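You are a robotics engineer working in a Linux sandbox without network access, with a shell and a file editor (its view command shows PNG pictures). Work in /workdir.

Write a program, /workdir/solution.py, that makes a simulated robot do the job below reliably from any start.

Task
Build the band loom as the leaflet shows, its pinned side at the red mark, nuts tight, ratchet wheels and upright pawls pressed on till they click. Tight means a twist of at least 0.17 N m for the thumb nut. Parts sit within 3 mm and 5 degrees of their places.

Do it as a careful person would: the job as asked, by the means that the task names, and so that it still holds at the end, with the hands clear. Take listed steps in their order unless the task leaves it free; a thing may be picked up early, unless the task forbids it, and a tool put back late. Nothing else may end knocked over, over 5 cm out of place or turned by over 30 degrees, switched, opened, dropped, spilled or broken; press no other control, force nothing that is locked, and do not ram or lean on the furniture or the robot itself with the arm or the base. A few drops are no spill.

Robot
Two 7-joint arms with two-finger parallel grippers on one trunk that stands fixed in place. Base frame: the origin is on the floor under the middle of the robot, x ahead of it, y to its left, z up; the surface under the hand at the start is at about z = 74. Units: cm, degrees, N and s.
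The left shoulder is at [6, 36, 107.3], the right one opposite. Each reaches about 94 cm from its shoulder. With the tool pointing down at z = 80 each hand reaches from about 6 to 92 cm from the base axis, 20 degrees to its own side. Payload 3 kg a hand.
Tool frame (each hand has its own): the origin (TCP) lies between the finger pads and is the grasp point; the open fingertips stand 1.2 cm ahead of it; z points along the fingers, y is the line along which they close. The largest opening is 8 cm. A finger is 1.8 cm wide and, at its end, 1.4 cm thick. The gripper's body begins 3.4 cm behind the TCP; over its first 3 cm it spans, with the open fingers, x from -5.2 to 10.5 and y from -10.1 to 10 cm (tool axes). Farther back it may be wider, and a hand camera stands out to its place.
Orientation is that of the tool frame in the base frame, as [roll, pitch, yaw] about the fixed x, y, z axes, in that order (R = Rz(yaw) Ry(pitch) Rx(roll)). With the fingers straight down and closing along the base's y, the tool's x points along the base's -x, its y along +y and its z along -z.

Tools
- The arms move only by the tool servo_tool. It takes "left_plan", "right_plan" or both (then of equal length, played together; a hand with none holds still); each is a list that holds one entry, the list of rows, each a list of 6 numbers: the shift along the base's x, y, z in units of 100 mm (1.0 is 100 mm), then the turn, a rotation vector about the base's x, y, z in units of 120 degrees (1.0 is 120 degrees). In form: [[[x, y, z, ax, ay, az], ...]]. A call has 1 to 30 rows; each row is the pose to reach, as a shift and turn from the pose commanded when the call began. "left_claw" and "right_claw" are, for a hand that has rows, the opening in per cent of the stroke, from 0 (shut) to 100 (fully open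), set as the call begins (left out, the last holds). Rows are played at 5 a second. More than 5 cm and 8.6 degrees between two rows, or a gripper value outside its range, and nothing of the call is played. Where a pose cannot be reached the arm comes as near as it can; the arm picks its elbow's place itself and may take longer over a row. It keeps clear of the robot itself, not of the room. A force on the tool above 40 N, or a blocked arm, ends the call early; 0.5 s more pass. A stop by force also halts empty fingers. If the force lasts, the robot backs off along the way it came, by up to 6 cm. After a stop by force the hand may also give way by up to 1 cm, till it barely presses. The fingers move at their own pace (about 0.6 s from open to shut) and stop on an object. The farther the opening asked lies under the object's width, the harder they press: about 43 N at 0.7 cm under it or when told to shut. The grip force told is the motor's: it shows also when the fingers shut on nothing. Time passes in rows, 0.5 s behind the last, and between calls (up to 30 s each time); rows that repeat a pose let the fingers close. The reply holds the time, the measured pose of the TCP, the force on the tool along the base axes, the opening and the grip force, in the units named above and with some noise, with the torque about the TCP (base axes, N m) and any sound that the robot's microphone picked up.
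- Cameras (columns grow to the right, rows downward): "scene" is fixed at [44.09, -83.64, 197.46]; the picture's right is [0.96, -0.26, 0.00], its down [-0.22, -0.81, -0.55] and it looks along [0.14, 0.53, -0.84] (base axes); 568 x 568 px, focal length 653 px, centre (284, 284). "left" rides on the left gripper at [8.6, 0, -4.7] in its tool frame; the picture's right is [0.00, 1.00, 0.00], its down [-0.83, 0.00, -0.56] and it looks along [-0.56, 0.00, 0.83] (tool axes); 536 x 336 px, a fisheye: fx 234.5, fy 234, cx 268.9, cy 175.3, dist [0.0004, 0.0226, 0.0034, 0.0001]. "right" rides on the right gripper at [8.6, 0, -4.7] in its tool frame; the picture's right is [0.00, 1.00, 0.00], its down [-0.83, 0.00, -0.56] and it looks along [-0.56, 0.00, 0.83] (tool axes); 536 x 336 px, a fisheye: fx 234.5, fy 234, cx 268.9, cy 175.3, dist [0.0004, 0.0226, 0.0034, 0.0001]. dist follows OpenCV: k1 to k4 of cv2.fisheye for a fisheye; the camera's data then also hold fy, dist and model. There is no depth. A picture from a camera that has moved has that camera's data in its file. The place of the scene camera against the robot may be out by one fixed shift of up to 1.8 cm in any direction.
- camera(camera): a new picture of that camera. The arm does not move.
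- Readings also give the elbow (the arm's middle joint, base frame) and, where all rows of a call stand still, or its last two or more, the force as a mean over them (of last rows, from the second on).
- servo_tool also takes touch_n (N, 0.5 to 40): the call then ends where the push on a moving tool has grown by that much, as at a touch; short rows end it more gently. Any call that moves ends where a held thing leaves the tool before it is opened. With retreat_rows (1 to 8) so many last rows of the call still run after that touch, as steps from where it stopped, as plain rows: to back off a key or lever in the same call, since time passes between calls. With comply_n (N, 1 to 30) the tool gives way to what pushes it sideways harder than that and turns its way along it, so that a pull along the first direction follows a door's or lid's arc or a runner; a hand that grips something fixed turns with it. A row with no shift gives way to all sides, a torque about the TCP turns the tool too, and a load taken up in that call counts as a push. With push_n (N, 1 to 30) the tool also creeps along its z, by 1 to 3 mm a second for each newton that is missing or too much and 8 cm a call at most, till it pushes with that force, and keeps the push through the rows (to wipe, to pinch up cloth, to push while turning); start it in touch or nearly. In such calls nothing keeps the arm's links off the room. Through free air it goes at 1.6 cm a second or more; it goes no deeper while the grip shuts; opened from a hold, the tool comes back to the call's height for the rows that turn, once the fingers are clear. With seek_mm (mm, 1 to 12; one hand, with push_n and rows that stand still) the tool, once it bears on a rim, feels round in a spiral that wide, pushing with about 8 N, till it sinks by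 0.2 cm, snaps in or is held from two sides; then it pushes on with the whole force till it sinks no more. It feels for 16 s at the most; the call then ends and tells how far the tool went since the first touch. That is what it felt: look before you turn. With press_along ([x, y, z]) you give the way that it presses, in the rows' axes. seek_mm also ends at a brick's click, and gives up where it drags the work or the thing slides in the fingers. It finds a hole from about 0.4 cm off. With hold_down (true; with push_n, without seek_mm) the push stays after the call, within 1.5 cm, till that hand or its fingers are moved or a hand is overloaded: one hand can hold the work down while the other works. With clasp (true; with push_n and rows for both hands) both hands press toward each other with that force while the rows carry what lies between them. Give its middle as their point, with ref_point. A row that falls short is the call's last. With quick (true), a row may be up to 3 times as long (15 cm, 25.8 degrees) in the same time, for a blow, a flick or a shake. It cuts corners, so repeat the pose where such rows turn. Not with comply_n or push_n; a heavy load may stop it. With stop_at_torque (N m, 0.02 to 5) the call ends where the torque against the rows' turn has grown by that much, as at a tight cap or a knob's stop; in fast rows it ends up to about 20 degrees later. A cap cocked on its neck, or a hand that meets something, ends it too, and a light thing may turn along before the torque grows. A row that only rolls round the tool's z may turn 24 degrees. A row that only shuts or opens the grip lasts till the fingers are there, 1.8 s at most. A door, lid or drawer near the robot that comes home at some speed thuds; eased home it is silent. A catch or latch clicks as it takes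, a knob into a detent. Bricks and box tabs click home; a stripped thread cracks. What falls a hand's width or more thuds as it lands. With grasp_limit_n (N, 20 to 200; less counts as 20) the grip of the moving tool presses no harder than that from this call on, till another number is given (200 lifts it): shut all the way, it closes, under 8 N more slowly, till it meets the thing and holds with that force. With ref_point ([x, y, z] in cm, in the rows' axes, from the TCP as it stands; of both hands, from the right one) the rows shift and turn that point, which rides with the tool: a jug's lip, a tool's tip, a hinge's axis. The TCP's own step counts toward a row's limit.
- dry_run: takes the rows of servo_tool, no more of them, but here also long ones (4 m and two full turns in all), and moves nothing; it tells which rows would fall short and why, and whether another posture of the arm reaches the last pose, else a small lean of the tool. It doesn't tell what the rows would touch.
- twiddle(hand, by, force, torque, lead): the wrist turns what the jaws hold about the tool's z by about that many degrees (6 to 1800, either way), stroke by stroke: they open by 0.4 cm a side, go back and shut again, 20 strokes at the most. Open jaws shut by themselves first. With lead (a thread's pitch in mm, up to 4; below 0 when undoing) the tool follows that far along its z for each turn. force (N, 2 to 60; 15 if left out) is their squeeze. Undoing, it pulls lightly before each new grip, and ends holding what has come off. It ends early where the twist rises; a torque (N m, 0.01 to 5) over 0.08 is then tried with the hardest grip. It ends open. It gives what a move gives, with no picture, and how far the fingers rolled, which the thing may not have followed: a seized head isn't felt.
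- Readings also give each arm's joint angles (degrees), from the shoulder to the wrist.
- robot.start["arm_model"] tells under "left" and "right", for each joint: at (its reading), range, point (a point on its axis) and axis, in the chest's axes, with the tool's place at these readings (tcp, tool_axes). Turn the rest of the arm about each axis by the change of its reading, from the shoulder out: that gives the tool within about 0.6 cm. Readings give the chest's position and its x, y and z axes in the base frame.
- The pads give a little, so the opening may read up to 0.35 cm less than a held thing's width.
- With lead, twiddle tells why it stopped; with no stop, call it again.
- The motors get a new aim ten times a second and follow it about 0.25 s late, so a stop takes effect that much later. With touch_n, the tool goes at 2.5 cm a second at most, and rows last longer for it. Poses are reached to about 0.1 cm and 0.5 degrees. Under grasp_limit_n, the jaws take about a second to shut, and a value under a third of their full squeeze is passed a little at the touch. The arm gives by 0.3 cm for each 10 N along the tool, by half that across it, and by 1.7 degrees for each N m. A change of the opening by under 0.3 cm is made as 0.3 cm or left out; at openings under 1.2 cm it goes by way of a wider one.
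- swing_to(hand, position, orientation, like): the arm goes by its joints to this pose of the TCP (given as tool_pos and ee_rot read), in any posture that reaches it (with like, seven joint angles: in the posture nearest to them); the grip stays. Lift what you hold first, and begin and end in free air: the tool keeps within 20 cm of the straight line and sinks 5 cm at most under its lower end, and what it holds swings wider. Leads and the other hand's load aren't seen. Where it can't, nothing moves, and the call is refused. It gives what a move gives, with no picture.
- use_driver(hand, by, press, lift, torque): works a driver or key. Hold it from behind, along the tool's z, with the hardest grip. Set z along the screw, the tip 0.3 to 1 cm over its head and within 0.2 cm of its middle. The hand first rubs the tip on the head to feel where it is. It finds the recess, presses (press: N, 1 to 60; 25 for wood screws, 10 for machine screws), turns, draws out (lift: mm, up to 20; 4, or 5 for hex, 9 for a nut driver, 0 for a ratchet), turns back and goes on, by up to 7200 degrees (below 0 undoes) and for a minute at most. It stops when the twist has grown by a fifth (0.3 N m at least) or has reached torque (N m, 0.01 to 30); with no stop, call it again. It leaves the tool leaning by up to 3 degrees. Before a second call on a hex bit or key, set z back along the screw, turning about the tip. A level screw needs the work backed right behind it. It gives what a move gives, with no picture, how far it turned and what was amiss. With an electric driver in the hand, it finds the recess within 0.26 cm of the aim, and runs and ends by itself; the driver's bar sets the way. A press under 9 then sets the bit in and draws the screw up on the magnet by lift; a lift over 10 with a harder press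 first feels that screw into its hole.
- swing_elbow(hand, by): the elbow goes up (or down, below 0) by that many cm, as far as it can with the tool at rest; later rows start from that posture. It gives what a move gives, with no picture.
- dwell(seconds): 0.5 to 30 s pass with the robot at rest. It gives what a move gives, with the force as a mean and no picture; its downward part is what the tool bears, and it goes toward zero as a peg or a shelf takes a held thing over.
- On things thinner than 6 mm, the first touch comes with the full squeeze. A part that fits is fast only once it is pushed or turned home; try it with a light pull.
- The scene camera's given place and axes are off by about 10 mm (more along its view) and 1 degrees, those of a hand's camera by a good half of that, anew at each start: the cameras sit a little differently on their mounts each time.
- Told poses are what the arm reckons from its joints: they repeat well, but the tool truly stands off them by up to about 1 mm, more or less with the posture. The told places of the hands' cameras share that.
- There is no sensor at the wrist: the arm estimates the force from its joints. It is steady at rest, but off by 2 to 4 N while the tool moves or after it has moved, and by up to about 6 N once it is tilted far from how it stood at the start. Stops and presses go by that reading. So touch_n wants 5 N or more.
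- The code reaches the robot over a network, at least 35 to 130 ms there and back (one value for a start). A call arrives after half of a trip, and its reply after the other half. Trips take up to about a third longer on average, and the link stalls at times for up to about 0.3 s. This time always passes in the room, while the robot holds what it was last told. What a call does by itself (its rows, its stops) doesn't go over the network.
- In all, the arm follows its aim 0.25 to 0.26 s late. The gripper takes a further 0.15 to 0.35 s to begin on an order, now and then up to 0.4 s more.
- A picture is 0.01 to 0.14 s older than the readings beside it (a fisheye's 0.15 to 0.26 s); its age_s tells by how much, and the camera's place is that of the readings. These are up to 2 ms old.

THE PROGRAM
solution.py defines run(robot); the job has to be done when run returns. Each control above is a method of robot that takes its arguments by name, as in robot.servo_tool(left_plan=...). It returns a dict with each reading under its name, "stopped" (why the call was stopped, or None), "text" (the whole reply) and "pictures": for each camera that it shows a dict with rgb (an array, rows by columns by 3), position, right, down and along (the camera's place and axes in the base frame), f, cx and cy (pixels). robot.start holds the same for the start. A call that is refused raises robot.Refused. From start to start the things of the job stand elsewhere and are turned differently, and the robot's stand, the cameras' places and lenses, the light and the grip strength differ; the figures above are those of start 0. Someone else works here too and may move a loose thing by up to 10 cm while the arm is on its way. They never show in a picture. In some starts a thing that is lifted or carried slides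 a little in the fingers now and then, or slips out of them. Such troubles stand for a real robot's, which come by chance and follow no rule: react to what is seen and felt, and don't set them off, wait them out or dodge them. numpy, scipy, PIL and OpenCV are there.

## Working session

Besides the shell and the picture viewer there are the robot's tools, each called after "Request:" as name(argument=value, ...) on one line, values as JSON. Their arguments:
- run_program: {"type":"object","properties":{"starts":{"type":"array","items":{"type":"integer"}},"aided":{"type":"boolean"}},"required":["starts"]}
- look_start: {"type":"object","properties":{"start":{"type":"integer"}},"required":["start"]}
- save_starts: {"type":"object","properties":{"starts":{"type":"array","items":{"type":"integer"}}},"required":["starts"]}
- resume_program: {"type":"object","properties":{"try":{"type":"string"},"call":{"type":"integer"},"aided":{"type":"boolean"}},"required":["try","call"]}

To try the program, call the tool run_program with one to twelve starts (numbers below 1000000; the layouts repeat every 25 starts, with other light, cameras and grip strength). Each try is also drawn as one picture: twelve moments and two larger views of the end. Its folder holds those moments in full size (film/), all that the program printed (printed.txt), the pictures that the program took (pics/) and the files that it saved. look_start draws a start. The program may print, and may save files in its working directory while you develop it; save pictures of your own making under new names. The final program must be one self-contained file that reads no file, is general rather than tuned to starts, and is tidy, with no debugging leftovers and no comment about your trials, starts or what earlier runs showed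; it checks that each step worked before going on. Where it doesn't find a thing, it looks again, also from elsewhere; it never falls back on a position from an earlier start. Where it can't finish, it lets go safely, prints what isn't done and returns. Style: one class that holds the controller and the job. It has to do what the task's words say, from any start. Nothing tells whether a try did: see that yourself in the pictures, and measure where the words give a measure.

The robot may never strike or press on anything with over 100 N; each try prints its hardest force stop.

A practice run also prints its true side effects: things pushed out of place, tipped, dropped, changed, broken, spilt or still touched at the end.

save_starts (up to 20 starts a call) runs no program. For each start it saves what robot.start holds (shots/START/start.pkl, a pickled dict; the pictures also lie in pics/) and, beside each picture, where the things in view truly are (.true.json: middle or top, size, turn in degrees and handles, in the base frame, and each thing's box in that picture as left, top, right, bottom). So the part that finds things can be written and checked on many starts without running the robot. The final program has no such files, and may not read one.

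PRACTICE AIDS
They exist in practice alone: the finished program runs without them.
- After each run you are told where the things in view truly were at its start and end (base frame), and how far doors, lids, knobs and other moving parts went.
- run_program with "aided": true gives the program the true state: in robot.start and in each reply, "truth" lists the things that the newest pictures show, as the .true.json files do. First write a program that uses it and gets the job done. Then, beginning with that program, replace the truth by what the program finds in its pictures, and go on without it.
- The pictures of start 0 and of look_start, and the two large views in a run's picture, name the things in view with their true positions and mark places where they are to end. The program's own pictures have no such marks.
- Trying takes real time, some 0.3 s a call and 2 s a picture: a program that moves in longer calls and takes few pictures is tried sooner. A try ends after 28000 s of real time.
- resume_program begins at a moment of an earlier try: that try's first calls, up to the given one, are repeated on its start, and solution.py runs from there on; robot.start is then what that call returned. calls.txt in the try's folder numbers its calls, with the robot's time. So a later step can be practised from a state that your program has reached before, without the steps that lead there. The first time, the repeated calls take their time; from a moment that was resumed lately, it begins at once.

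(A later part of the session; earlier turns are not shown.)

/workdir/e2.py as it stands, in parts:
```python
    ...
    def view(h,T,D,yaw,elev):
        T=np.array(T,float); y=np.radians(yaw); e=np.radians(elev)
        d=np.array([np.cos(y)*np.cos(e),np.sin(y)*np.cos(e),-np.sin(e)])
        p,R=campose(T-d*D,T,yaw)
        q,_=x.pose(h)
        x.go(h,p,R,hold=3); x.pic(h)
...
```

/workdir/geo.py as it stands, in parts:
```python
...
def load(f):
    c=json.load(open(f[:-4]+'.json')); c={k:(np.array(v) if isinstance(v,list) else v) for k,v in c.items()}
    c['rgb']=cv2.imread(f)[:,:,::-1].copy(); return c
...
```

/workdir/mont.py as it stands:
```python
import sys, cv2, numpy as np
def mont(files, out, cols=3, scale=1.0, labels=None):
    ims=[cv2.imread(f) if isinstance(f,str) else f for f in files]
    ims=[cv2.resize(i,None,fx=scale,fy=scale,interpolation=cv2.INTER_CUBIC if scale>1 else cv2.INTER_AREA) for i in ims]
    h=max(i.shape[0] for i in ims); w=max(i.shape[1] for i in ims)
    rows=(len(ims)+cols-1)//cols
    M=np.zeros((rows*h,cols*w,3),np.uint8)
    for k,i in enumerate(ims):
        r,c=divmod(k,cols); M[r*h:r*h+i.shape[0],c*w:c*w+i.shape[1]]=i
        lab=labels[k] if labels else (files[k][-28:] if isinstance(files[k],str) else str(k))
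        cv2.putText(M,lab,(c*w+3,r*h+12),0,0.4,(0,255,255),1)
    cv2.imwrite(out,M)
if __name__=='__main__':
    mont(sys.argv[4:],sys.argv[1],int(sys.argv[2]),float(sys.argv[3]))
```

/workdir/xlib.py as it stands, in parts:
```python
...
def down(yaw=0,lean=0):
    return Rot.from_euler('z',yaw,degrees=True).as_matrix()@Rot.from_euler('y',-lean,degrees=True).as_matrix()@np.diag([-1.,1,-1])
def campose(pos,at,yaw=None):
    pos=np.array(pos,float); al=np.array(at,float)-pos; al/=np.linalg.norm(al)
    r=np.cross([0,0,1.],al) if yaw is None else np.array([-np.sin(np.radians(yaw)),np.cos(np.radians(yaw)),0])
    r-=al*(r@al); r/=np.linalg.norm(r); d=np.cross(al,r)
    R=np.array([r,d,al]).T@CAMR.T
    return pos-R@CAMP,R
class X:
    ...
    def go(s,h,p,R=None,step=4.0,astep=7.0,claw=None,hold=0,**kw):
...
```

View /workdir/v/a.png

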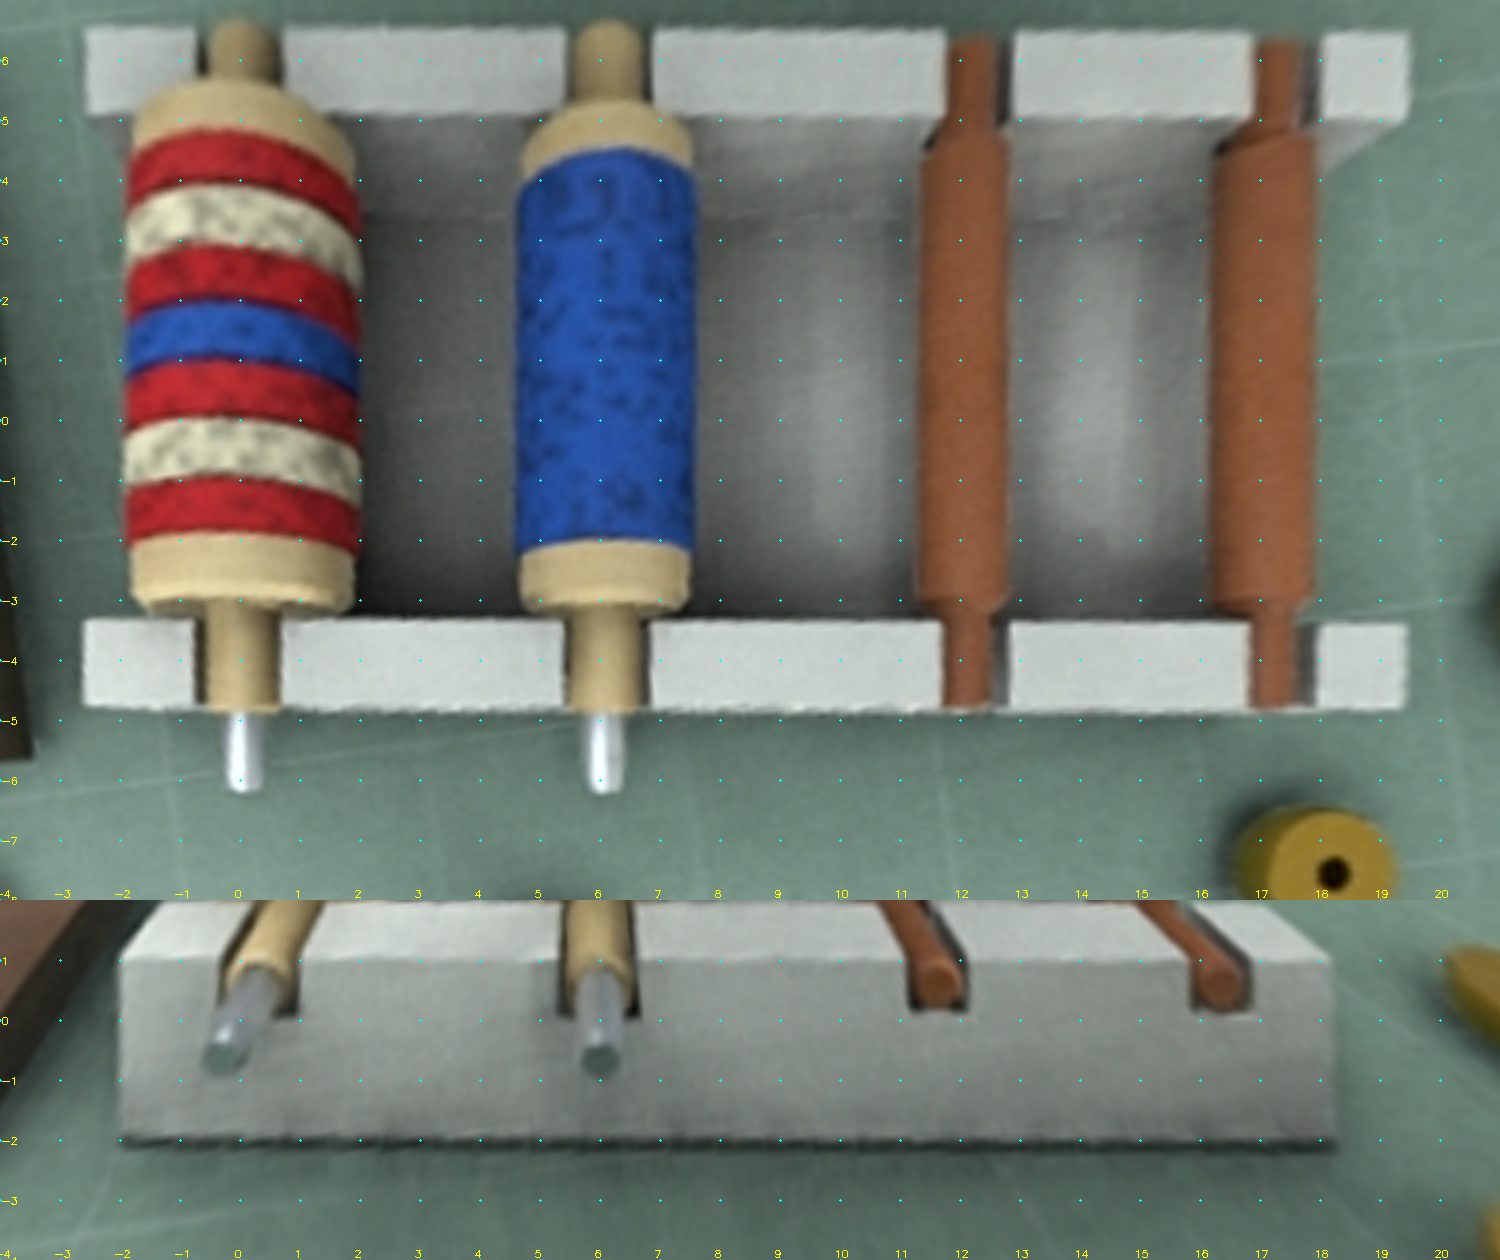

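View /workdir/v/b.png

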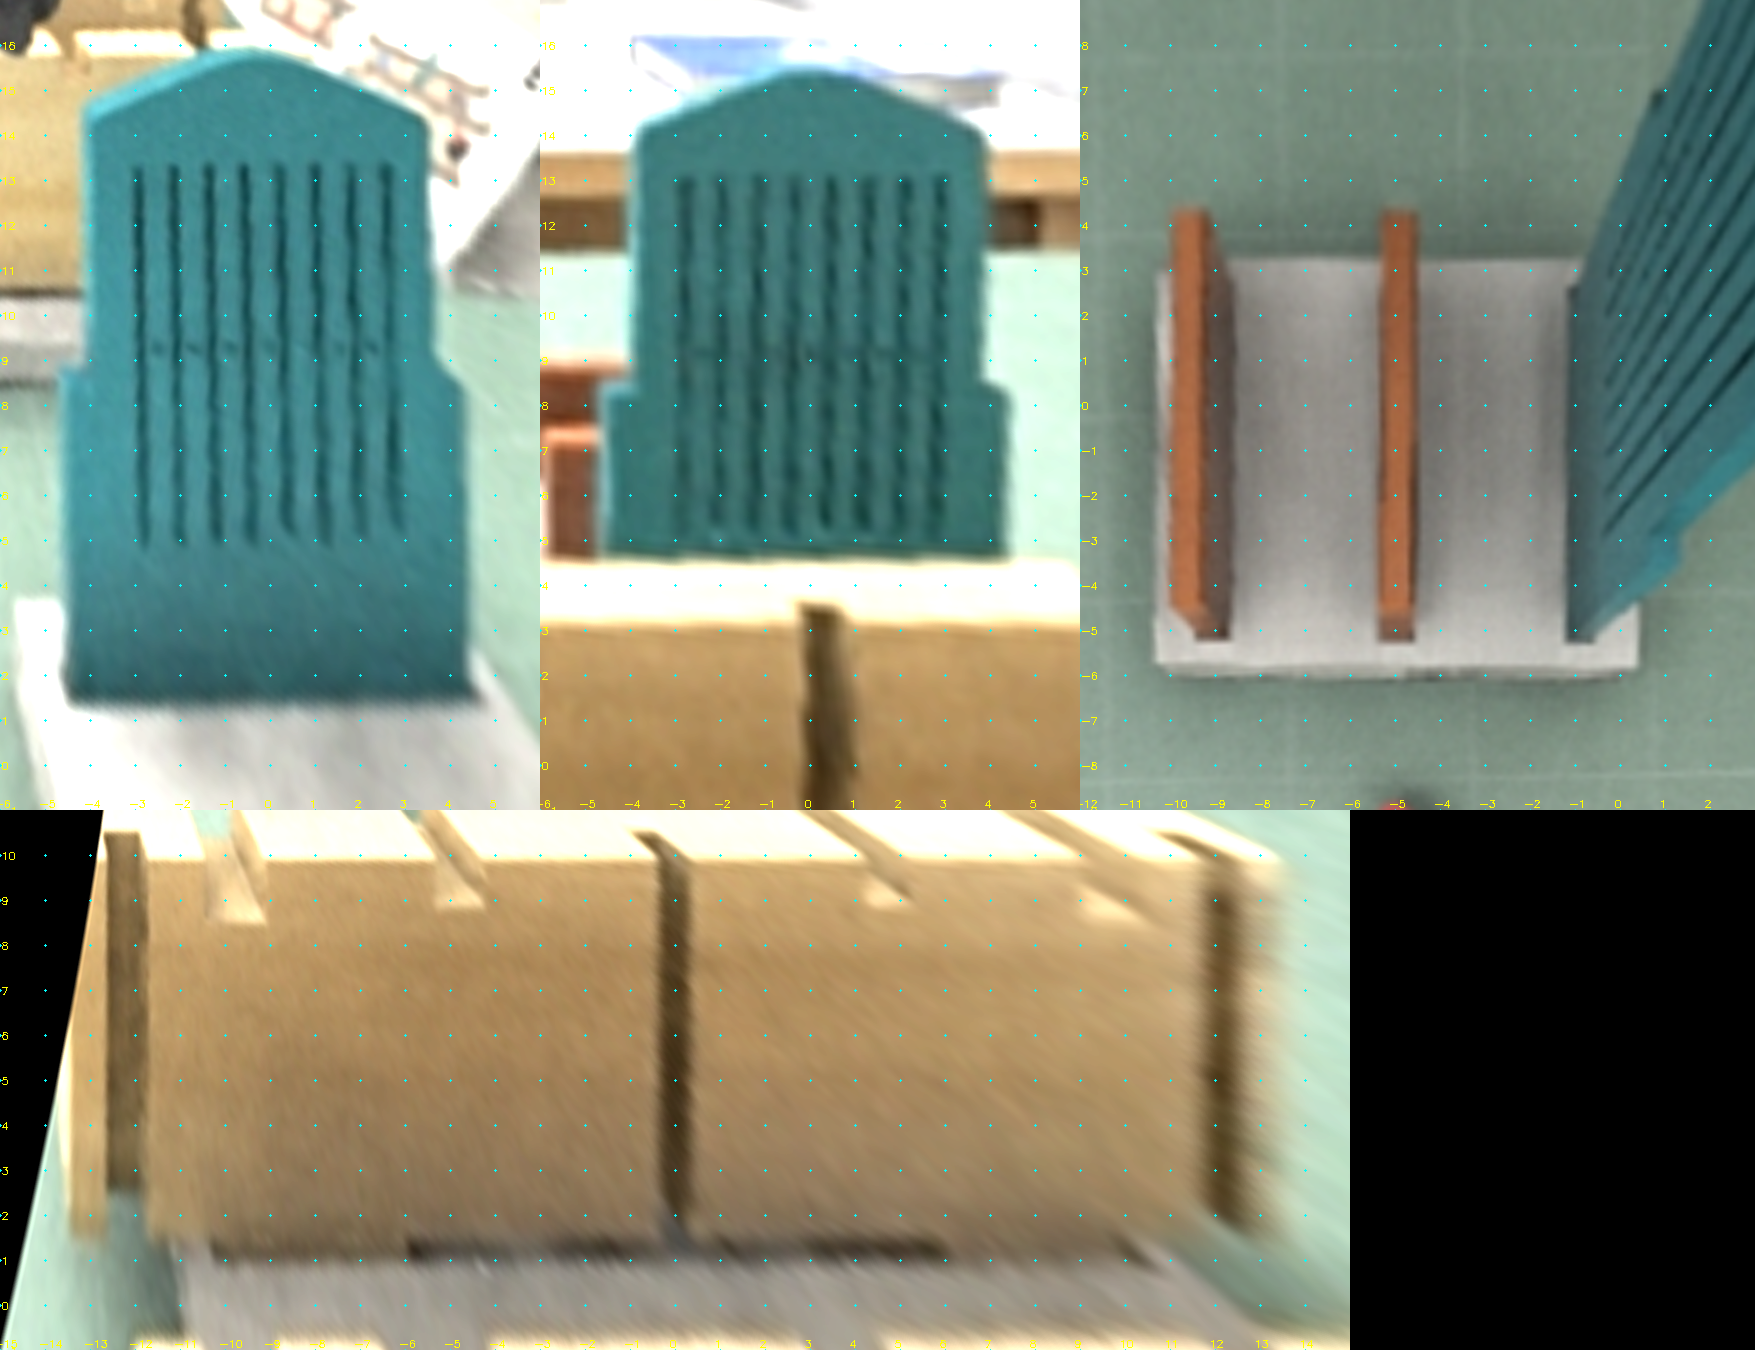

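```bash
mkdir -p /workdir/src; cd /workdir; cat > src/a_geometry.py <<'E'
"""Builds the band loom of the leaflet with a two-armed robot.

Lengths are cm, forces N, angles degrees. A pose is a 4 x 4 matrix. The loom's frame lies on the
table under the middle of the base: u runs along it, v across it away from the red mark, w up.
"""
from types import SimpleNamespace as Record

import cv2
import numpy as np
from scipy.spatial import cKDTree
from scipy.spatial.transform import Rotation

HANDS = ("left", "right")
OTHER = {"left": "right", "right": "left"}
TABLE = 74.0
UP = np.array([0.0, 0.0, 1.0])


# ---------------------------------------------------------------- poses

def shift(x=0.0, y=0.0, z=0.0):
    pose = np.eye(4)
    pose[:3, 3] = x, y, z
    return pose


def turn(x=0.0, y=0.0, z=0.0):
    """The pose of a rotation vector."""
    pose = np.eye(4)
    pose[:3, :3] = cv2.Rodrigues(np.radians([float(x), float(y), float(z)]))[0]
    return pose


def nudge(step):
    """The pose of a shift and a rotation vector, given as six numbers."""
    return shift(*step[:3]) @ turn(*step[3:6])


def inverse(pose):
    back = np.eye(4)
    back[:3, :3] = pose[:3, :3].T
    back[:3, 3] = -pose[:3, :3].T @ pose[:3, 3]
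    return back


def carry(pose, points):
    return np.asarray(points, float) @ pose[:3, :3].T + pose[:3, 3]


def gap(start, end):
    """The shift and the rotation vector, in the outer axes, that lead from one pose to another."""
    spin = Rotation.from_matrix(end[:3, :3] @ start[:3, :3].T).as_rotvec(degrees=True)
    return np.concatenate([end[:3, 3] - start[:3, 3], spin])


def moved(pose, step):
    """The pose after a shift and a turn about its own origin, both in the outer axes."""
    out = pose.copy()
    out[:3, 3] += step[:3]
    if len(step) > 3:
        out[:3, :3] = turn(*step[3:])[:3, :3] @ pose[:3, :3]
    return out


def heading(pose):
    return np.degrees(np.arctan2(pose[1, 0], pose[0, 0]))


def wrap(angle, period=360.0):
    return (angle + period / 2) % period - period / 2


def unit(vectors):
    vectors = np.asarray(vectors, float)
    return vectors / np.maximum(np.linalg.norm(vectors, axis=-1, keepdims=True), 1e-9)


def lying(x, y, yaw, z=TABLE):
    return shift(x, y, z) @ turn(z=yaw)


def pointing_down(point, yaw=0.0, lean=0.0):
    """A tool pose. At yaw 0 its camera is on the robot's side; a lean tips the fingers away from the camera."""
    return shift(*point) @ turn(z=yaw) @ turn(y=180 - lean)

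E
cat > src/b_shapes.py <<'E'

# ---------------------------------------------------------------- shapes

def block(u, v, w, stuff, axis=-1):
    """A box or, with an axis, the cylinder that fills it. A single number is a half width."""
    spans = [(-s, s) if np.isscalar(s) else sorted(s) for s in (u, v, w)]
    return np.array([s[0] for s in spans]), np.array([s[1] for s in spans]), axis, stuff


def around(middle, half):
    return middle - half, middle + half


def between(end, cuts):
    """The stretches of -end .. end that lie between the cuts."""
    marks = [-end] + [m for cut in sorted(cuts) for m in cut] + [end]
    return list(zip(marks[::2], marks[1::2]))


def depth_in(shape, points):
    """How far points lie outside each solid of a shape (below 0: inside); points by solids."""
    off = points[:, None, :] - shape.middle
    out = np.abs(off) - shape.half
    for k in np.flatnonzero(shape.axis >= 0):
        a, b = (shape.axis[k] + 1) % 3, (shape.axis[k] + 2) % 3
        out[:, k, a] = np.hypot(off[:, k, a], off[:, k, b]) - shape.half[k, a]
        out[:, k, b] = -9.0
    return np.linalg.norm(np.maximum(out, 0), axis=2) + np.minimum(out.max(axis=2), 0)


def ray_hits(shape, start, way, grow=0.0):
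    """Where rays enter each solid of a shape, in lengths of their way (inf: a miss); rays by solids."""
    way = np.where(np.abs(way) < 1e-9, 1e-9, way)
    half = shape.half + grow
    near = np.empty((len(way), len(half)))
    far = np.empty_like(near)
    for a in range(3):
        centre = (shape.middle[:, a] - start[..., a, None]) / way[:, a, None]
        width = half[:, a] / np.abs(way[:, a, None])
        near = centre - width if a == 0 else np.maximum(near, centre - width)
        far = centre + width if a == 0 else np.minimum(far, centre + width)
    for k in np.flatnonzero(shape.axis >= 0):
        ab = [(shape.axis[k] + 1) % 3, (shape.axis[k] + 2) % 3]
        flat, off = way[:, ab], shape.middle[k, ab] - start[..., ab]
        square = (flat ** 2).sum(1)
        centre = (flat * off).sum(1) / square
        room = half[k, ab[0]] ** 2 - (off ** 2).sum(-1) + centre ** 2 * square
        width = np.sqrt(np.maximum(room, 0) / square)
        near[:, k] = np.where(room > 0, np.maximum(near[:, k], centre - width), np.inf)
        far[:, k] = np.minimum(far[:, k], centre + width)
    return np.where((near < far) & (far > 0), near, np.inf)


def steps(low, high, pitch):
    count = max(1, int(round((high - low) / pitch)))
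    return low + (np.arange(count) + 0.5) * (high - low) / count


def rim(middle, radius, axis, side, pitch, sign=1, arc=(0, 360)):
    """Edge samples round a circle: point, tangent and the outward normals of the two faces that meet there."""
    a, b, c = np.eye(3)[[(axis + 1) % 3, (axis + 2) % 3, axis]]
    angle = steps(*np.radians(arc), min(pitch / radius, 0.5))[:, None]
    out = np.cos(angle) * a + np.sin(angle) * b
    return np.stack([middle + radius * out, np.cross(c, out), sign * out, np.tile(side * c, (len(out), 1))], 1)


def line(start, end, first, second, pitch):
    """Edge samples along a straight edge, in the form that rim gives."""
    start, end = np.array(start, float), np.array(end, float)
    share = steps(0, 1, pitch / np.linalg.norm(end - start))[:, None]
    rest = [np.tile(unit(v), (len(share), 1)) for v in (end - start, first, second)]
    return np.stack([start + share * (end - start)] + rest, 1)


def make_shape(solids, extra=(), pitch=0.2, plain=()):
    """Joins solids to a shape and samples its edges. Solids listed in plain only fill space."""
    low, high, axis, stuff = (np.array(column) for column in zip(*solids))
    shape = Record(middle=(low + high) / 2, half=(high - low) / 2, axis=axis, stuff=stuff, pitch=pitch,
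                   low=low.min(0), high=high.max(0))
    shape.round = [k for k in np.flatnonzero(axis >= 0) if k not in plain]
    edges = list(extra)
    for k in set(range(len(solids))) - set(plain):
        if axis[k] >= 0:
            found = [rim(shape.middle[k] + side * shape.half[k] * np.eye(3)[axis[k]],
                         shape.half[k, (axis[k] + 1) % 3], axis[k], side, pitch) for side in (-1, 1)]
        else:
            found = []
            for a in range(3):
                along, b, c = np.eye(3)[[a, (a + 1) % 3, (a + 2) % 3]]
                for first, second in ((b, c), (b, -c), (-b, c), (-b, -c)):
                    corner = shape.middle[k] + shape.half[k] * (first + second)
                    found.append(line(corner - shape.half[k] * along, corner + shape.half[k] * along,
                                      first, second, pitch))
        found = np.concatenate(found)
        covered = sum(depth_in(shape, found[:, 0] + 0.004 * (i * found[:, 2] + j * found[:, 3])).min(1) < 0
                      for i, j in ((1, 1), (1, -1), (-1, 1)))
        edges.append(found[covered == 0])
    shape.edges = np.concatenate(edges) if edges else np.zeros((0, 4, 3))
    return shape


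SLAB, ROW, STUD_U, STUD_TOP = 1.8, 4.75, 15.0, 13.0
PANEL_TOP = SLAB + 8.5
RAIL_TOP = PANEL_TOP + 1.2
BOARD_U, BEAM_U, ROLLER_U, PIN_U = 12.2, 9.8, 4.8, 6.8
BEAM_W, ROLLER_W, PIN_W = PANEL_TOP - 0.8, PANEL_TOP - 0.6, PANEL_TOP - 3.8
STUDS = [(u, v) for v in (ROW, -ROW) for u in (-STUD_U, STUD_U)]


def base_shape():
    rows, holes = [around(v, 0.8) for v in (-ROW, ROW)], [around(u, 2.05) for u in (-8, 8)]
    solids = [block(16.5, v, (0, SLAB), "brown") for v in between(7, rows)]
    solids += [block(u, v, (0, SLAB), "brown") for u in between(16.5, holes) for v in rows]
    solids += [block(5, (-7.01, -5.9), (0.01, SLAB + 0.01), "red")]
    for u, v in STUDS:
        solids += [block(around(u, 0.25), around(v, 0.25), (SLAB, STUD_TOP - 1.3), "dull", 2),
                   block(around(u, 0.3), around(v, 0.3), (STUD_TOP - 1.3, STUD_TOP), "steel", 2)]
    return make_shape(solids, pitch=0.3)


def panel_shape(pinned):
    grooves = [around(-BOARD_U, 0.45), around(0, 0.35), around(BOARD_U, 0.45)]
    notches = {around(s * u, half): depth for s in (-1, 1) for u, half, depth in ((BEAM_U, 0.65, 1.4), (ROLLER_U, 0.45, 1.0))}
    solids = [block(u, 0.75, (0, 8.5), "pale") for u in between(13.5, grooves + list(notches))]
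    solids += [block(u, (-0.75, 0.25), (0, 8.5), "pale") for u in grooves]
    solids += [block(u, 0.75, (0, 8.5 - depth), "pale") for u, depth in notches.items()]
    solids += [block(around(u, 2), 0.75, (-1.4, 0), "pale") for u in (-8, 8)]
    if pinned:
        solids += [block(around(u, 0.2), (-1.85, -0.75), around(PIN_W - SLAB, 0.2), "brass", 1) for u in (-PIN_U, PIN_U)]
    return make_shape(solids)


def heddle_shape():
    solids = [block(0.3, 4.45, (0, 8.3), "teal"), block(0.3, 3.85, (8.3, 14.1), "teal"),
              block(0.3, 2.2, (14.1, 14.9), "teal"), block(0.3, 0.8, (14.9, 15.5), "teal")]
    extra = []
    for u in (-0.3, 0.3):
        for side in (-1, 1):
            extra += [line((u, side * 3.85, 8.5), (u, side * 3.85, 13.8), (u, 0, 0), (0, side, 0), 0.2),
                      line((u, side * 3.5, 14.35), (u, side * 1.0, 15.4), (u, 0, 0), (0, side * 0.42, 1), 0.2)]
    return make_shape(solids, extra, plain=(1, 2, 3))


def beam_shape(radius, bands):
    solids = [block(radius, v, radius, stuff, 1) for v, stuff in bands]
    solids += [block(radius - 0.1, 3.9, radius - 0.1, "pale", 1), block(0.6, 5.5, 0.6, "pale", 1),
               block(0.3, (-7.0, -5.5), 0.3, "steel", 1)]
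    return make_shape(solids)


def rail_shape():
    holes = [rim(np.array([u, 0, w]), 0.35, 2, side, 0.15, -1) for u in (-STUD_U, STUD_U) for w, side in ((0, -1), (1.2, 1))]
    return make_shape([block(16.2, 0.75, (0, 1.2), "brown")], holes)


def nut_shape():
    holes = [rim(np.array([0, 0, w]), 0.27, 2, side, 0.12, -1) for w, side in ((0, -1), (1.0, 1))]
    return make_shape([block(1.2, 1.2, (0, 1.0), "brass", 2)], holes, 0.12)


def wheel_shape():
    return make_shape([block(2.3, 2.3, (0, 0.8), "black", 2), block(1.1, 1.1, (0.8, 2.3), "black", 2)], pitch=0.15)


def pawl_shape():
    wide, narrow, length = 0.9, 0.4, 3.2
    slope = np.degrees(np.arcsin((wide - narrow) / length))
    solids = [block(around(length * s, wide + (narrow - wide) * s), wide + (narrow - wide) * s, (0, 1.2), "red", 2)
              for s in np.linspace(0, 1, 8)]
    extra = []
    for w, side in ((0, -1), (1.2, 1)):
        extra += [rim(np.array([0, 0, w]), wide, 2, side, 0.12, arc=(90 - slope, 270 + slope)),
                  rim(np.array([length, 0, w]), narrow, 2, side, 0.12, arc=(slope - 90, 90 - slope)),
                  rim(np.array([0, 0, w]), 0.22, 2, side, 0.12, -1)]
        for s in (-1, 1):
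            out = np.array([np.sin(np.radians(slope)), s * np.cos(np.radians(slope)), 0])
            extra.append(line((0, 0, w) + wide * out, (length, 0, w) + narrow * out, out, (0, 0, side), 0.12))
    shape = make_shape(solids, extra, 0.12, plain=range(8))
    shape.round = [0, 7]
    return shape


def cradle_shape():
    notches = [around(u, half) for u, half in ((-8.3, 0.7), (-2.3, 0.7), (3.7, 0.5), (8.7, 0.5))]
    solids = [block(10.7, 5.5, (0, 0.4), "grey")]
    for v in (around(-ROW, 0.75), around(ROW, 0.75)):
        solids += [block(10.7, v, (0.4, 2.4), "grey")] + [block(u, v, (2.4, 3.3), "grey") for u in between(10.7, notches)]
    return make_shape(solids, pitch=0.3)


def make_shapes():
    stripes = zip(np.linspace(-3, 3, 8), np.linspace(-3, 3, 8)[1:], "red pale red blue red pale red".split())
    return {"base": base_shape(), "pinned": panel_shape(True), "plain": panel_shape(False),
            "board": make_shape([block(0.4, 4.45, (0, 5), "orange")]), "heddle": heddle_shape(),
            "roller": make_shape([block(0.7, 3.9, 0.7, "orange", 1), block(0.4, 5.5, 0.4, "orange", 1)]),
            "warp": beam_shape(1.9, [((a, b), stuff) for a, b, stuff in stripes]),
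            "cloth": beam_shape(1.5, [(3.0, "blue")]), "rail": rail_shape(), "nut": nut_shape(),
            "wheel": wheel_shape(), "pawl": pawl_shape(), "cradle": cradle_shape(),
            "panel rack": make_shape([block(11, 5.5, (0, 1.6), "grey")], pitch=0.3),
            "board rack": make_shape([block(7, 5.5, (0, 1.6), "grey")], pitch=0.3)}

E
cat > src/c_camera.py <<'E'

# ---------------------------------------------------------------- cameras

def to_pixels(view, local):
    """The pixels of points given in the camera's own axes."""
    if view.dist is None:
        scale = 1 / np.maximum(local[..., 2], 1e-3)
    else:
        across = np.maximum(np.hypot(local[..., 0], local[..., 1]), 1e-9)
        angle = np.arctan2(across, local[..., 2])
        scale = angle * np.polyval(np.append(view.dist[::-1], 1), angle ** 2) / across
    return local[..., :2] * scale[..., None] * view.focus + view.centre


def to_rays(view, pixels):
    """Unit rays, in the camera's own axes, through pixels."""
    flat = (np.asarray(pixels, float) - view.centre) / view.focus
    if view.dist is None:
        return unit(np.concatenate([flat, np.ones(flat.shape[:-1] + (1,))], -1))
    bent = np.maximum(np.linalg.norm(flat, axis=-1, keepdims=True), 1e-9)
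    angle = bent
    for _ in range(6):
        angle = bent / np.polyval(np.append(view.dist[::-1], 1), angle ** 2)
    return np.concatenate([flat / bent * np.sin(angle), np.cos(angle)], -1)


def eye(view):
    """The pose of the camera that took a view."""
    return view.tool @ view.mount.pose


def project(view, points):
    return to_pixels(view, carry(inverse(eye(view)), points))


def on_level(view, pixels, height):
    """Where the rays through pixels meet a level plane."""
    camera = eye(view)
    way = to_rays(view, pixels) @ camera[:3, :3].T
    return camera[:3, 3] + way * ((height - camera[2, 3]) / np.minimum(way[..., 2:], -1e-3))


def sample(image, pixels, border=cv2.BORDER_REPLICATE):
    pixels = pixels.astype(np.float32)
    return cv2.remap(image, pixels[..., 0], pixels[..., 1], cv2.INTER_LINEAR, borderMode=border)


def in_picture(view, pixels, margin=4):
    rows, columns = view.rgb.shape[:2]
    inside = ((pixels > margin) & (pixels < (columns - 1 - margin, rows - 1 - margin))).all(-1)
    return inside if view.dist is None else inside & (np.linalg.norm(pixels - view.centre, axis=-1) < 262 - margin)

E
cat > dev.py <<'E'
import glob, json, pickle, sys, os
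import numpy as np, cv2
def lib(parts='abcd'):
    g={}
    src=''.join(open(f).read() for f in sorted(glob.glob('/workdir/src/*.py')) if os.path.basename(f)[0] in parts)
    exec(compile(src,'lib','exec'),g); return g
E
python3 -c "
import dev,time
g=dev.lib('abc'); t=time.time(); S=g['make_shapes'](); print(time.time()-t,{k:(len(s.half),len(s.edges)) for k,s in S.items()})
from geo import *
import pickle
st=pickle.load(open('shots/0/start.pkl','rb'))
for s in range(6):
  st=pickle.load(open(f'shots/{s}/start.pkl','rb'))
  for h in ('left','right'):
    c=st['pictures'][h]; R=Rot.from_euler('xyz',st[h+'_ee_rot'],degrees=True).as_matrix()
    M=R.T@np.array([c['right'],c['down'],c['along']]).T
    print((R.T@(c['position']-st[h+'_tool_pos'])).round(3), np.degrees(np.arctan2(-M[0,2],M[2,2])).round(2), M[1].round(4), c['cx'],c['cy'],c['fy'],c['dist'])
"
```

```text
0.18655705451965332 {'base': (18, 1141), 'pinned': (19, 1298), 'plain': (17, 1272), 'board': (1, 292), 'heddle': (4, 440), 'roller': (2, 70), 'warp': (10, 285), 'cloth': (4, 233), 'rail': (1, 764), 'nut': (1, 154), 'wheel': (2, 238), 'pawl': (8, 200), 'cradle': (13, 826), 'panel rack': (1, 460), 'board rack': (1, 356)}
[ 8.57  0.07 -4.74] 34.2 [1.e+00 1.e-03 2.e-04] 268.9 175.3 234.0 [0.0004 0.0226 0.0034 0.0001]
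[ 8.582 -0.08  -4.605] 34.24 [1.0e+00 1.4e-03 5.0e-04] 268.9 175.3 234.0 [0.0004 0.0226 0.0034 0.0001]
[ 8.58  0.06 -4.78] 34.2 [ 1.0e+00  1.1e-03 -4.0e-04] 268.9 175.3 234.0 [0.0004 0.0226 0.0034 0.0001]
[ 8.61 -0.07 -4.59] 34.17 [ 1.e+00  1.e-03 -2.e-04] 268.9 175.3 234.0 [0.0004 0.0226 0.0034 0.0001]
[ 8.57   0.055 -4.75 ] 34.18 [ 1.0e+00 -1.0e-04 -2.8e-03] 268.9 175.3 234.0 [0.0004 0.0226 0.0034 0.0001]
[ 8.62  -0.045 -4.61 ] 34.15 [ 1.0e+00  4.0e-04 -1.5e-03] 268.9 175.3 234.0 [0.0004 0.0226 0.0034 0.0001]
[ 8.55  0.05 -4.77] 34.27 [ 1.0e+00 -2.0e-04  1.3e-03] 268.9 175.3 234.0 [0.0004 0.0226 0.0034 0.0001]
[ 8.548 -0.01  -4.445] 34.23 [ 1.0e+00 -3.0e-04  1.3e-03] 268.9 175.3 234.0 [0.0004 0.0226 0.0034 0.0001]
[ 8.593  0.057 -4.76 ] 34.19 [ 1.e+00 -9.e-04 -1.e-03] 268.9 175.3 234.0 [0.0004 0.0226 0.0034 0.0001]
[ 8.64 -0.06 -4.57] 34.15 [ 1.0e+00 -1.7e-03 -7.0e-04] 268.9 175.3 234.0 [0.0004 0.0226 0.0034 0.0001]
[ 8.51  0.08 -4.72] 34.13 [ 1.e+00 -2.e-04  2.e-04] 268.9 175.3 234.0 [0.0004 0.0226 0.0034 0.0001]
[ 8.61 -0.07 -4.56] 34.19 [ 1.e+00 -4.e-04 -4.e-04] 268.9 175.3 234.0 [0.0004 0.0226 0.0034 0.0001]
```

```bash
cd /workdir; cat > e4.py <<'E'
def run(robot):
    x=X(robot); log=[]
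    def shot(h,tag):
        r=robot.camera(camera=h)
        log.append(dict(tag=tag,hand=h,read={k:v for k,v in x.last.items() if k not in('pictures','text')},pic=r['pictures'][h]))
    def at(h,p,yaw,lean,tag,**kw):
        x.go(h,p,down(yaw,lean),hold=3,**kw); shot(h,tag)
    h='right'
    for p,yaw,lean in [((72,-10,98),0,0),((68,-14,96),50,0),((70,-12,96),90,0),((72,-14,94),120,0),((68,-10,96),0,15),((66,-10,100),0,-20),((68,-10,96),-45,0),((66,-14,97),-90,0),((62,-10,93),0,0),((55,-10,84),0,15),((74,-10,108),0,0),((58,-28,92),45,25)]:
        at(h,p,yaw,lean,'base')
    for p,yaw,lean in [((73,-34,92),0,0),((73,-45,86),0,0),((72,-44,86),-60,0),((70,-38,86),-110,0),((66,-40,86),0,15),((70,-42,86),70,0)]:
        at(h,p,yaw,lean,'cradle')
    for p,yaw,lean in [((84,-45,84),0,10),((84,-45,79),0,10),((84,-45,80),50,10),((84,-45,80),-60,10)]:
        at(h,p,yaw,lean,'wheel')
    x.go(h,(70,-45,92),down(0))
    for p,yaw,lean in [((56,-30,84),0,0),((56,-30,79),0,0),((56,-30,80),60,0),((56,-30,80),-60,0),((55,-18,79),0,0),((55,-17,79),70,0)]:
        at(h,p,yaw,lean,'nut')
    x.go(h,(50,-45,105),down(0))
    h='left'
    for p,yaw,lean in [((70,-4,98),0,0),((68,0,98),-50,0),((68,-4,96),-90,0),((66,-2,96),-120,0),((66,-5,96),0,15),((62,-5,100),0,-20),((66,-5,96),40,0),((58,-8,93),0,0)]:
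        at(h,p,yaw,lean,'base')
    for p,yaw,lean in [((72,14,94),0,0),((72,14,94),60,0),((72,14,94),100,0),((72,14,96),-60,0),((72,14,96),-90,0),((62,14,90),0,10),((78,14,96),0,0)]:
        at(h,p,yaw,lean,'panel')
    for p,yaw,lean in [((78,34,97),0,0),((76,34,97),-80,0),((76,30,97),80,0),((66,36,90),0,20)]:
        at(h,p,yaw,lean,'board')
    x.go(h,(50,0,105),down(0))
    for yaw in (0,45,90,-45,-90,-135,-180):
        x.go('left',(50,5,105),down(yaw),hold=2)
        p,R=campose((50,-17,104),(50,5,108),90); 
        if yaw==0: x.go('right',(50,-30,105),down(90,30))
        x.go('right',p,R,hold=3); shot('right','grip')
    pickle.dump(log,open('log.pkl','wb'))
E
cat xlib.py e4.py > solution.py
```

```text
(no output)
```

Request:
run_program(starts=[0])

```text
start 0: the program ran to its end; ended at 191 s after 119 calls; force stops 0; side effects: none; picture: runs/006_start0/film.png
truly, at the start (base frame, cm): loom base middle [72.5, -10.0, 80.5], turned -90.0 degrees; pinned side panel middle [72.3, 11.2, 79.3], turned -1.0 degrees; plain side panel middle [72.4, 17.8, 79.3], turned 179.0 degrees; end board middle [77.9, 38.6, 76.9], turned -91.0 degrees; end board middle [77.8, 33.9, 76.9], turned -91.0 degrees; rigid heddle middle [77.7, 28.9, 82.2], turned -91.0 degrees; warp beam middle [70.6, -32.0, 76.9], turned -98.0 degrees; guide roller middle [69.6, -44.0, 76.9], turned -98.0 degrees; top rail middle [54.9, -3.0, 74.6], turned -89.0 degrees; cloth beam middle [69.8, -38.0, 76.9], turned -98.0 degrees; guide roller middle [68.9, -49.0, 76.9], turned -98.0 degrees; top rail middle [61.4, -9.1, 74.6], turned -86.0 degrees; ratchet wheel middle [86.9, -21.6, 75.1], turned -8.0 degrees; pawl middle [56.0, 25.8, 74.6], turned 6.0 degrees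; ratchet wheel middle [88.0, -45.1, 75.1], turned -48.0 degrees; pawl middle [67.1, 33.0, 74.6], turned -54.0 degrees
truly, at the end (base frame, cm): loom base middle [72.5, -10.0, 80.5], turned -90.0 degrees; pinned side panel middle [72.3, 11.2, 79.3], turned -1.0 degrees; plain side panel middle [72.4, 17.8, 79.3], turned 179.0 degrees; end board middle [77.9, 38.6, 76.9], turned -91.0 degrees; end board middle [77.8, 33.9, 76.9], turned -91.0 degrees; rigid heddle middle [77.7, 28.9, 82.2], turned -91.0 degrees; warp beam middle [70.6, -32.0, 76.9], turned -98.0 degrees; guide roller middle [69.6, -44.0, 76.9], turned -98.0 degrees; top rail middle [54.9, -3.0, 74.6], turned -89.0 degrees; cloth beam middle [69.8, -38.0, 76.9], turned -98.0 degrees; guide roller middle [68.9, -49.0, 76.9], turned -98.0 degrees; top rail middle [61.4, -9.1, 74.6], turned -86.0 degrees; ratchet wheel middle [86.9, -21.6, 75.1], turned -8.0 degrees; pawl middle [56.0, 25.8, 74.6], turned 6.0 degrees; ratchet wheel middle [88.0, -45.1, 75.1], turned -48.0 degrees; pawl middle [67.1, 33.0, 74.6], turned -54.0 degrees
72. 14. 94.] err [ 0.   -0.05  0.01] [ 0.1 -0.2 -0.2] F [0.1, -0.2, 1.0] w 8.01 None []
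go left [72. 14. 96.] err [-0.03  0.03 -0.05] [ 0.2 -0.1  0.1] F [0.7, 1.0, 0.6] w 8.01 None []
go left [72. 14. 96.] err [0.03 0.04 0.03] [-0.   0.3  0.2] F [1.3, -0.5, -0.1] w 8.01 None []
go left [62. 14. 90.] err [-0.03 -0.01  0.04] [ 0.  -0.  -0.4] F [0.8, 0.6, 0.1] w 8.01 None []
go left [78. 14. 96.] err [ 0.   -0.02 -0.09] [ 0.1 -0.2  0.3] F [1.1, -1.0, 0.5] w 8.01 None []
go left [78. 34. 97.] err [-0.02  0.02  0.06] [ 0.1  0.1 -0. ] F [0.0, 0.1, 1.0] w 8.01 None []
go left [76. 34. 97.] err [ 0.04 -0.01 -0.01] [ 0.1 -0.1 -0.2] F [0.7, 0.1, 1.1] w 8.01 None []
go left [76. 30. 97.] err [-0.03 -0.01  0.06] [-0.1  0.  -0.1] F [1.6, -0.3, 1.4] w 8.01 None []
go left [66. 36. 90.] err [ 0.01  0.02 -0.04] [ 0.  -0.3  0.1] F [-1.2, 0.2, 1.2] w 8.01 None []
go left [ 50.   0. 105.] err [ 0.01 -0.05 -0.05] [ 0.1 -0.2  0.3] F [1.1, 0.2, 1.1] w 8.01 None []
go left [ 50.   5. 105.] err [-0.04  0.05  0.02] [-0.4  0.3 -0.3] F [0.6, -0.9, 1.3] w 8.01 None []
go right [ 50. -30. 105.] err [ 0.06 -0.04  0.01] [ 0.  -0.1 -0. ] F [2.0, -1.3, 1.0] w 8.01 None []
go right [ 50.    -9.22 109.96] err [0.02 0.01 0.  ] [-0.3  0.2  0.1] F [1.3, -1.0, -1.3] w 8.01 None []
go left [ 50.   5. 105.] err [ 0.02  0.   -0.02] [0.1 0.1 0.2] F [-1.3, -1.1, 0.9] w 8.01 None []
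go right [ 50.    -9.22 109.96] err [ 0.01  0.01 -0.01] [ 0.2 -0.  -0.5] F [1.6, -0.6, -1.3] w 8.01 None []
go left [ 50.   5. 105.] err [ 0.01 -0.01  0.02] [ 0.1  0.1 -0.2] F [-1.9, 0.5, 1.4] w 8.01 None []
go right [ 50.    -9.22 109.96] err [-0.01  0.01  0.01] [ 0.2 -0.   0. ] F [3.0, -1.5, -2.0] w 8.01 None []
go left [ 50.   5. 105.] err [ 0.02 -0.02 -0.03] [0.1 0.4 0.1] F [0.8, -0.8, 1.2] w 8.01 None []
go right [ 50.    -9.22 109.96] err [-0.01 -0.   -0.03] [-0.3  0.1 -0. ] F [3.0, -1.0, -1.5] w 8.01 None []
go left [ 50.   5. 105.] err [0.01 0.01 0.  ] [-0.  -0.1 -0. ] F [0.9, 0.2, 0.9] w 8.01 None []
go right [ 50.    -9.22 109.96] err [-0.01 -0.   -0.03] [ 0.2 -0.   0. ] F [2.8, -0.4, -1.6] w 8.01 None []
go left [ 50.   5. 105.] err [0.02 0.01 0.01] [ 0.  -0.1  0.3] F [0.6, 0.1, -0.1] w 8.01 None []
go right [ 50.    -9.22 109.96] err [-0.02 -0.   -0.03] [ 0.2 -0.   0. ] F [2.9, -0.5, -1.3] w 8.01 None []
go left [ 50.   5. 105.] err [-0.04  0.04 -0.01] [ 0.2  0.3 -0.1] F [-0.9, -0.5, 0.8] w 8.01 None []
go right [ 50.    -9.22 109.96] err [-0.04 -0.    0.1 ] [-0.4 -0.3  0.1] F [2.6, -1.0, -1.3] w 8.01 None []
```

```bash
cd /workdir; python3 -c "
import pickle,numpy as np,cv2
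from geo import Rot
from mont import mont
L=pickle.load(open('runs/006_start0/log.pkl','rb'))
for i,e in enumerate(L):
    h=e['hand']; c=e['pic']; R=Rot.from_euler('xyz',e['read'][h+'_ee_rot'],degrees=True).as_matrix()
    M=R.T@np.array([c['right'],c['down'],c['along']]).T
    d=c['position']-e['read'][h+'_tool_pos']
    print(i,h,e['tag'],(R.T@d).round(2),(d-R@[8.58,0,-4.66]).round(2), np.degrees(np.arctan2(-M[0,2],M[2,2])).round(2), np.degrees(M[1,1:]).round(2), e['read'][h+'_tool_pos'],e['read'][h+'_ee_rot'][2])
mont([np.ascontiguousarray(e['pic']['rgb'][::-1,::-1,::-1]) for e in L if e['tag']=='grip'],'v/m.png',3,1)
"
```

```text
0 right base [ 8.6  -0.06 -4.6 ] [-0.02 -0.06 -0.07] 34.2 [0.06 0.01] [71.97, -10.01, 97.99] 180.0
1 right base [ 8.62 -0.04 -4.58] [ 0.   -0.06 -0.08] 34.21 [ 0.02 -0.01] [68.05, -14.02, 95.99] -129.9
2 right base [ 8.65 -0.06 -4.6 ] [ 0.06 -0.07 -0.06] 34.21 [0.07 0.04] [70.0, -11.97, 95.96] -90.4
3 right base [ 8.62 -0.08 -4.59] [ 0.09  0.   -0.07] 34.24 [0.05 0.01] [71.98, -14.04, 94.05] -59.6
4 right base [ 8.6  -0.05 -4.59] [-0.   -0.05 -0.07] 34.2 [0.06 0.08] [68.0, -9.97, 96.0] 179.8
5 right base [ 8.6  -0.07 -4.59] [-0.04 -0.07 -0.05] 34.19 [0.08 0.01] [66.02, -10.02, 100.02] 180.0
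6 right base [ 8.61 -0.06 -4.62] [-0.06 -0.02 -0.04] 34.28 [0.06 0.  ] [67.96, -9.96, 95.98] 135.2
7 right base [ 8.62 -0.06 -4.56] [-0.06  0.04 -0.1 ] 34.25 [0.05 0.03] [66.03, -14.05, 97.03] 90.1
8 right base [ 8.63 -0.05 -4.58] [-0.05 -0.05 -0.09] 34.23 [0.09 0.01] [62.03, -9.99, 92.99] 179.8
9 right base [ 8.6  -0.06 -4.6 ] [-0.   -0.06 -0.06] 34.23 [0.04 0.1 ] [54.94, -10.03, 83.94] 180.0
10 right base [ 8.62 -0.06 -4.59] [-0.04 -0.06 -0.07] 34.23 [0.06 0.01] [74.05, -9.95, 108.04] -179.9
11 right base [ 8.62 -0.04 -4.61] [ 0.02 -0.04 -0.06] 34.19 [ 0.05 -0.02] [57.99, -28.01, 91.98] -135.2
12 right cradle [ 8.59 -0.06 -4.61] [-0.01 -0.06 -0.06] 34.17 [ 0.09 -0.01] [72.9, -34.02, 92.05] -179.8
13 right cradle [ 8.65 -0.05 -4.59] [-0.07 -0.05 -0.06] 34.24 [0.03 0.05] [73.05, -44.99, 85.96] 179.8
14 right cradle [ 8.65 -0.03 -4.61] [-0.06  0.04 -0.05] 34.28 [0.08 0.07] [72.04, -44.02, 85.98] 120.0
15 right cradle [ 8.61 -0.06 -4.57] [-0.05  0.05 -0.09] 34.23 [0.04 0.06] [69.98, -37.97, 86.07] 70.2
16 right cradle [ 8.61 -0.04 -4.57] [-0.   -0.04 -0.1 ] 34.18 [ 0.04 -0.02] [65.98, -40.01, 86.01] 179.9
17 right cradle [ 8.59 -0.07 -4.58] [ 0.06 -0.03 -0.08] 34.18 [0.05 0.01] [70.06, -41.99, 85.97] -110.2
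18 right wheel [ 8.61 -0.06 -4.61] [-0.03 -0.06 -0.05] 34.28 [0.08 0.03] [83.98, -44.94, 83.97] -179.8
19 right wheel [ 8.61 -0.06 -4.59] [-0.02 -0.06 -0.07] 34.26 [0.07 0.04] [83.94, -45.05, 79.02] -179.8
20 right wheel [ 8.61 -0.06 -4.59] [ 0.03 -0.05 -0.07] 34.18 [0.02 0.08] [84.06, -45.0, 79.97] -130.2
21 right wheel [ 8.61 -0.06 -4.59] [-0.06 -0.01 -0.07] 34.24 [0.05 0.03] [83.97, -44.99, 80.05] 120.1
22 right nut [ 8.64 -0.07 -4.61] [-0.06 -0.07 -0.05] 34.24 [ 0.03 -0.01] [55.97, -29.96, 83.95] 179.8
23 right nut [ 8.61 -0.06 -4.58] [-0.03 -0.07 -0.07] 34.17 [ 0.02 -0.  ] [55.96, -29.96, 79.03] -179.7
24 right nut [ 8.63 -0.05 -4.6 ] [ 0.02 -0.06 -0.07] 34.25 [ 0.02 -0.03] [56.05, -30.01, 79.99] -119.9
25 right nut [ 8.63 -0.06 -4.6 ] [-0.07  0.01 -0.06] 34.25 [ 0.08 -0.  ] [56.0, -30.01, 79.97] 119.6
26 right nut [ 8.61 -0.04 -4.6 ] [-0.03 -0.04 -0.06] 34.19 [0.09 0.02] [54.97, -18.06, 78.99] 180.0
27 right nut [ 8.63 -0.04 -4.58] [ 0.02 -0.06 -0.08] 34.26 [ 0.05 -0.  ] [55.06, -16.99, 78.99] -109.9
28 left base [ 8.6   0.05 -4.77] [-0.02  0.05  0.11] 34.2 [0.07 0.02] [69.98, -3.97, 98.01] -180.0
29 left base [ 8.59  0.05 -4.76] [0.03 0.04 0.1 ] 34.24 [0.01 0.05] [68.03, -0.0, 98.04] 130.0
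30 left base [ 8.59  0.08 -4.76] [0.08 0.01 0.1 ] 34.22 [0.06 0.01] [67.98, -4.02, 95.94] 90.1
31 left base [ 8.57  0.06 -4.75] [ 0.04 -0.04  0.1 ] 34.22 [0.06 0.05] [66.01, -1.99, 96.0] 59.8
32 left base [ 8.56  0.08 -4.78] [-0.01  0.08  0.12] 34.2 [0.06 0.05] [66.01, -5.03, 95.97] -179.9
33 left base [ 8.56  0.1  -4.75] [0.05 0.1  0.08] 34.19 [-0.    0.05] [61.97, -4.97, 100.05] 179.8
34 left base [ 8.58  0.07 -4.74] [-0.05  0.05  0.08] 34.17 [0.07 0.04] [66.02, -5.04, 96.06] -139.9
35 left base [ 8.59  0.07 -4.75] [-0.01  0.07  0.09] 34.24 [ 0.08 -0.02] [57.97, -7.96, 92.92] -179.8
36 left panel [ 8.57  0.1  -4.74] [0.01 0.1  0.08] 34.21 [ 0.01 -0.  ] [72.0, 13.99, 94.02] -179.9
37 left panel [ 8.59  0.06 -4.74] [-0.06  0.02  0.09] 34.26 [0.08 0.01] [72.04, 14.01, 94.01] -120.1
38 left panel [ 8.55  0.08 -4.76] [-0.09  0.02  0.1 ] 34.2 [0.   0.01] [72.0, 13.95, 94.01] -80.2
39 left panel [ 8.57  0.06 -4.75] [0.05 0.02 0.1 ] 34.27 [0.05 0.1 ] [71.97, 14.03, 95.95] 120.1
40 left panel [ 8.58  0.07 -4.76] [ 0.07 -0.    0.1 ] 34.27 [0.02 0.03] [72.03, 14.04, 96.03] 90.2
41 left panel [ 8.56  0.1  -4.73] [0.01 0.1  0.07] 34.27 [0.01 0.01] [61.97, 13.99, 90.04] 179.6
42 left panel [ 8.59  0.06 -4.77] [-0.01  0.06  0.11] 34.24 [0.03 0.01] [78.0, 13.98, 95.91] -179.7
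43 left board [ 8.57  0.05 -4.75] [0.01 0.05 0.1 ] 34.18 [0.07 0.05] [77.98, 34.02, 97.06] -180.0
44 left board [ 8.58  0.06 -4.78] [0.06 0.   0.13] 34.18 [0.09 0.05] [76.04, 33.99, 96.99] 99.8
45 left board [ 8.57  0.04 -4.75] [-0.04  0.02  0.09] 34.22 [0.06 0.06] [75.97, 29.99, 97.06] -100.1
46 left board [ 8.57  0.03 -4.75] [-0.02  0.03  0.09] 34.17 [0.03 0.07] [66.01, 36.02, 89.96] -179.9
47 right grip [ 8.61 -0.03 -4.59] [ 0.03  0.06 -0.05] 34.23 [0.03 0.02] [50.02, -9.21, 109.96] -90.3
48 right grip [ 8.61 -0.05 -4.58] [ 0.05  0.07 -0.06] 34.22 [-0.02  0.08] [50.01, -9.21, 109.95] -90.5
49 right grip [ 8.6  -0.03 -4.59] [ 0.03  0.06 -0.05] 34.2 [-0.01  0.07] [49.99, -9.21, 109.97] -90.0
50 right grip [ 8.61 -0.05 -4.59] [ 0.05  0.05 -0.05] 34.21 [-0.04  0.13] [49.99, -9.22, 109.93] -90.3
51 right grip [ 8.6  -0.04 -4.6 ] [ 0.04  0.05 -0.04] 34.21 [-0.01  0.09] [49.99, -9.22, 109.93] -90.0
52 right grip [ 8.6  -0.05 -4.6 ] [ 0.05  0.05 -0.04] 34.21 [-0.01  0.1 ] [49.98, -9.22, 109.93] -90.0
53 right grip [ 8.64 -0.06 -4.59] [ 0.06  0.04 -0.09] 34.19 [0.01 0.02] [49.96, -9.22, 110.06] -89.2
```

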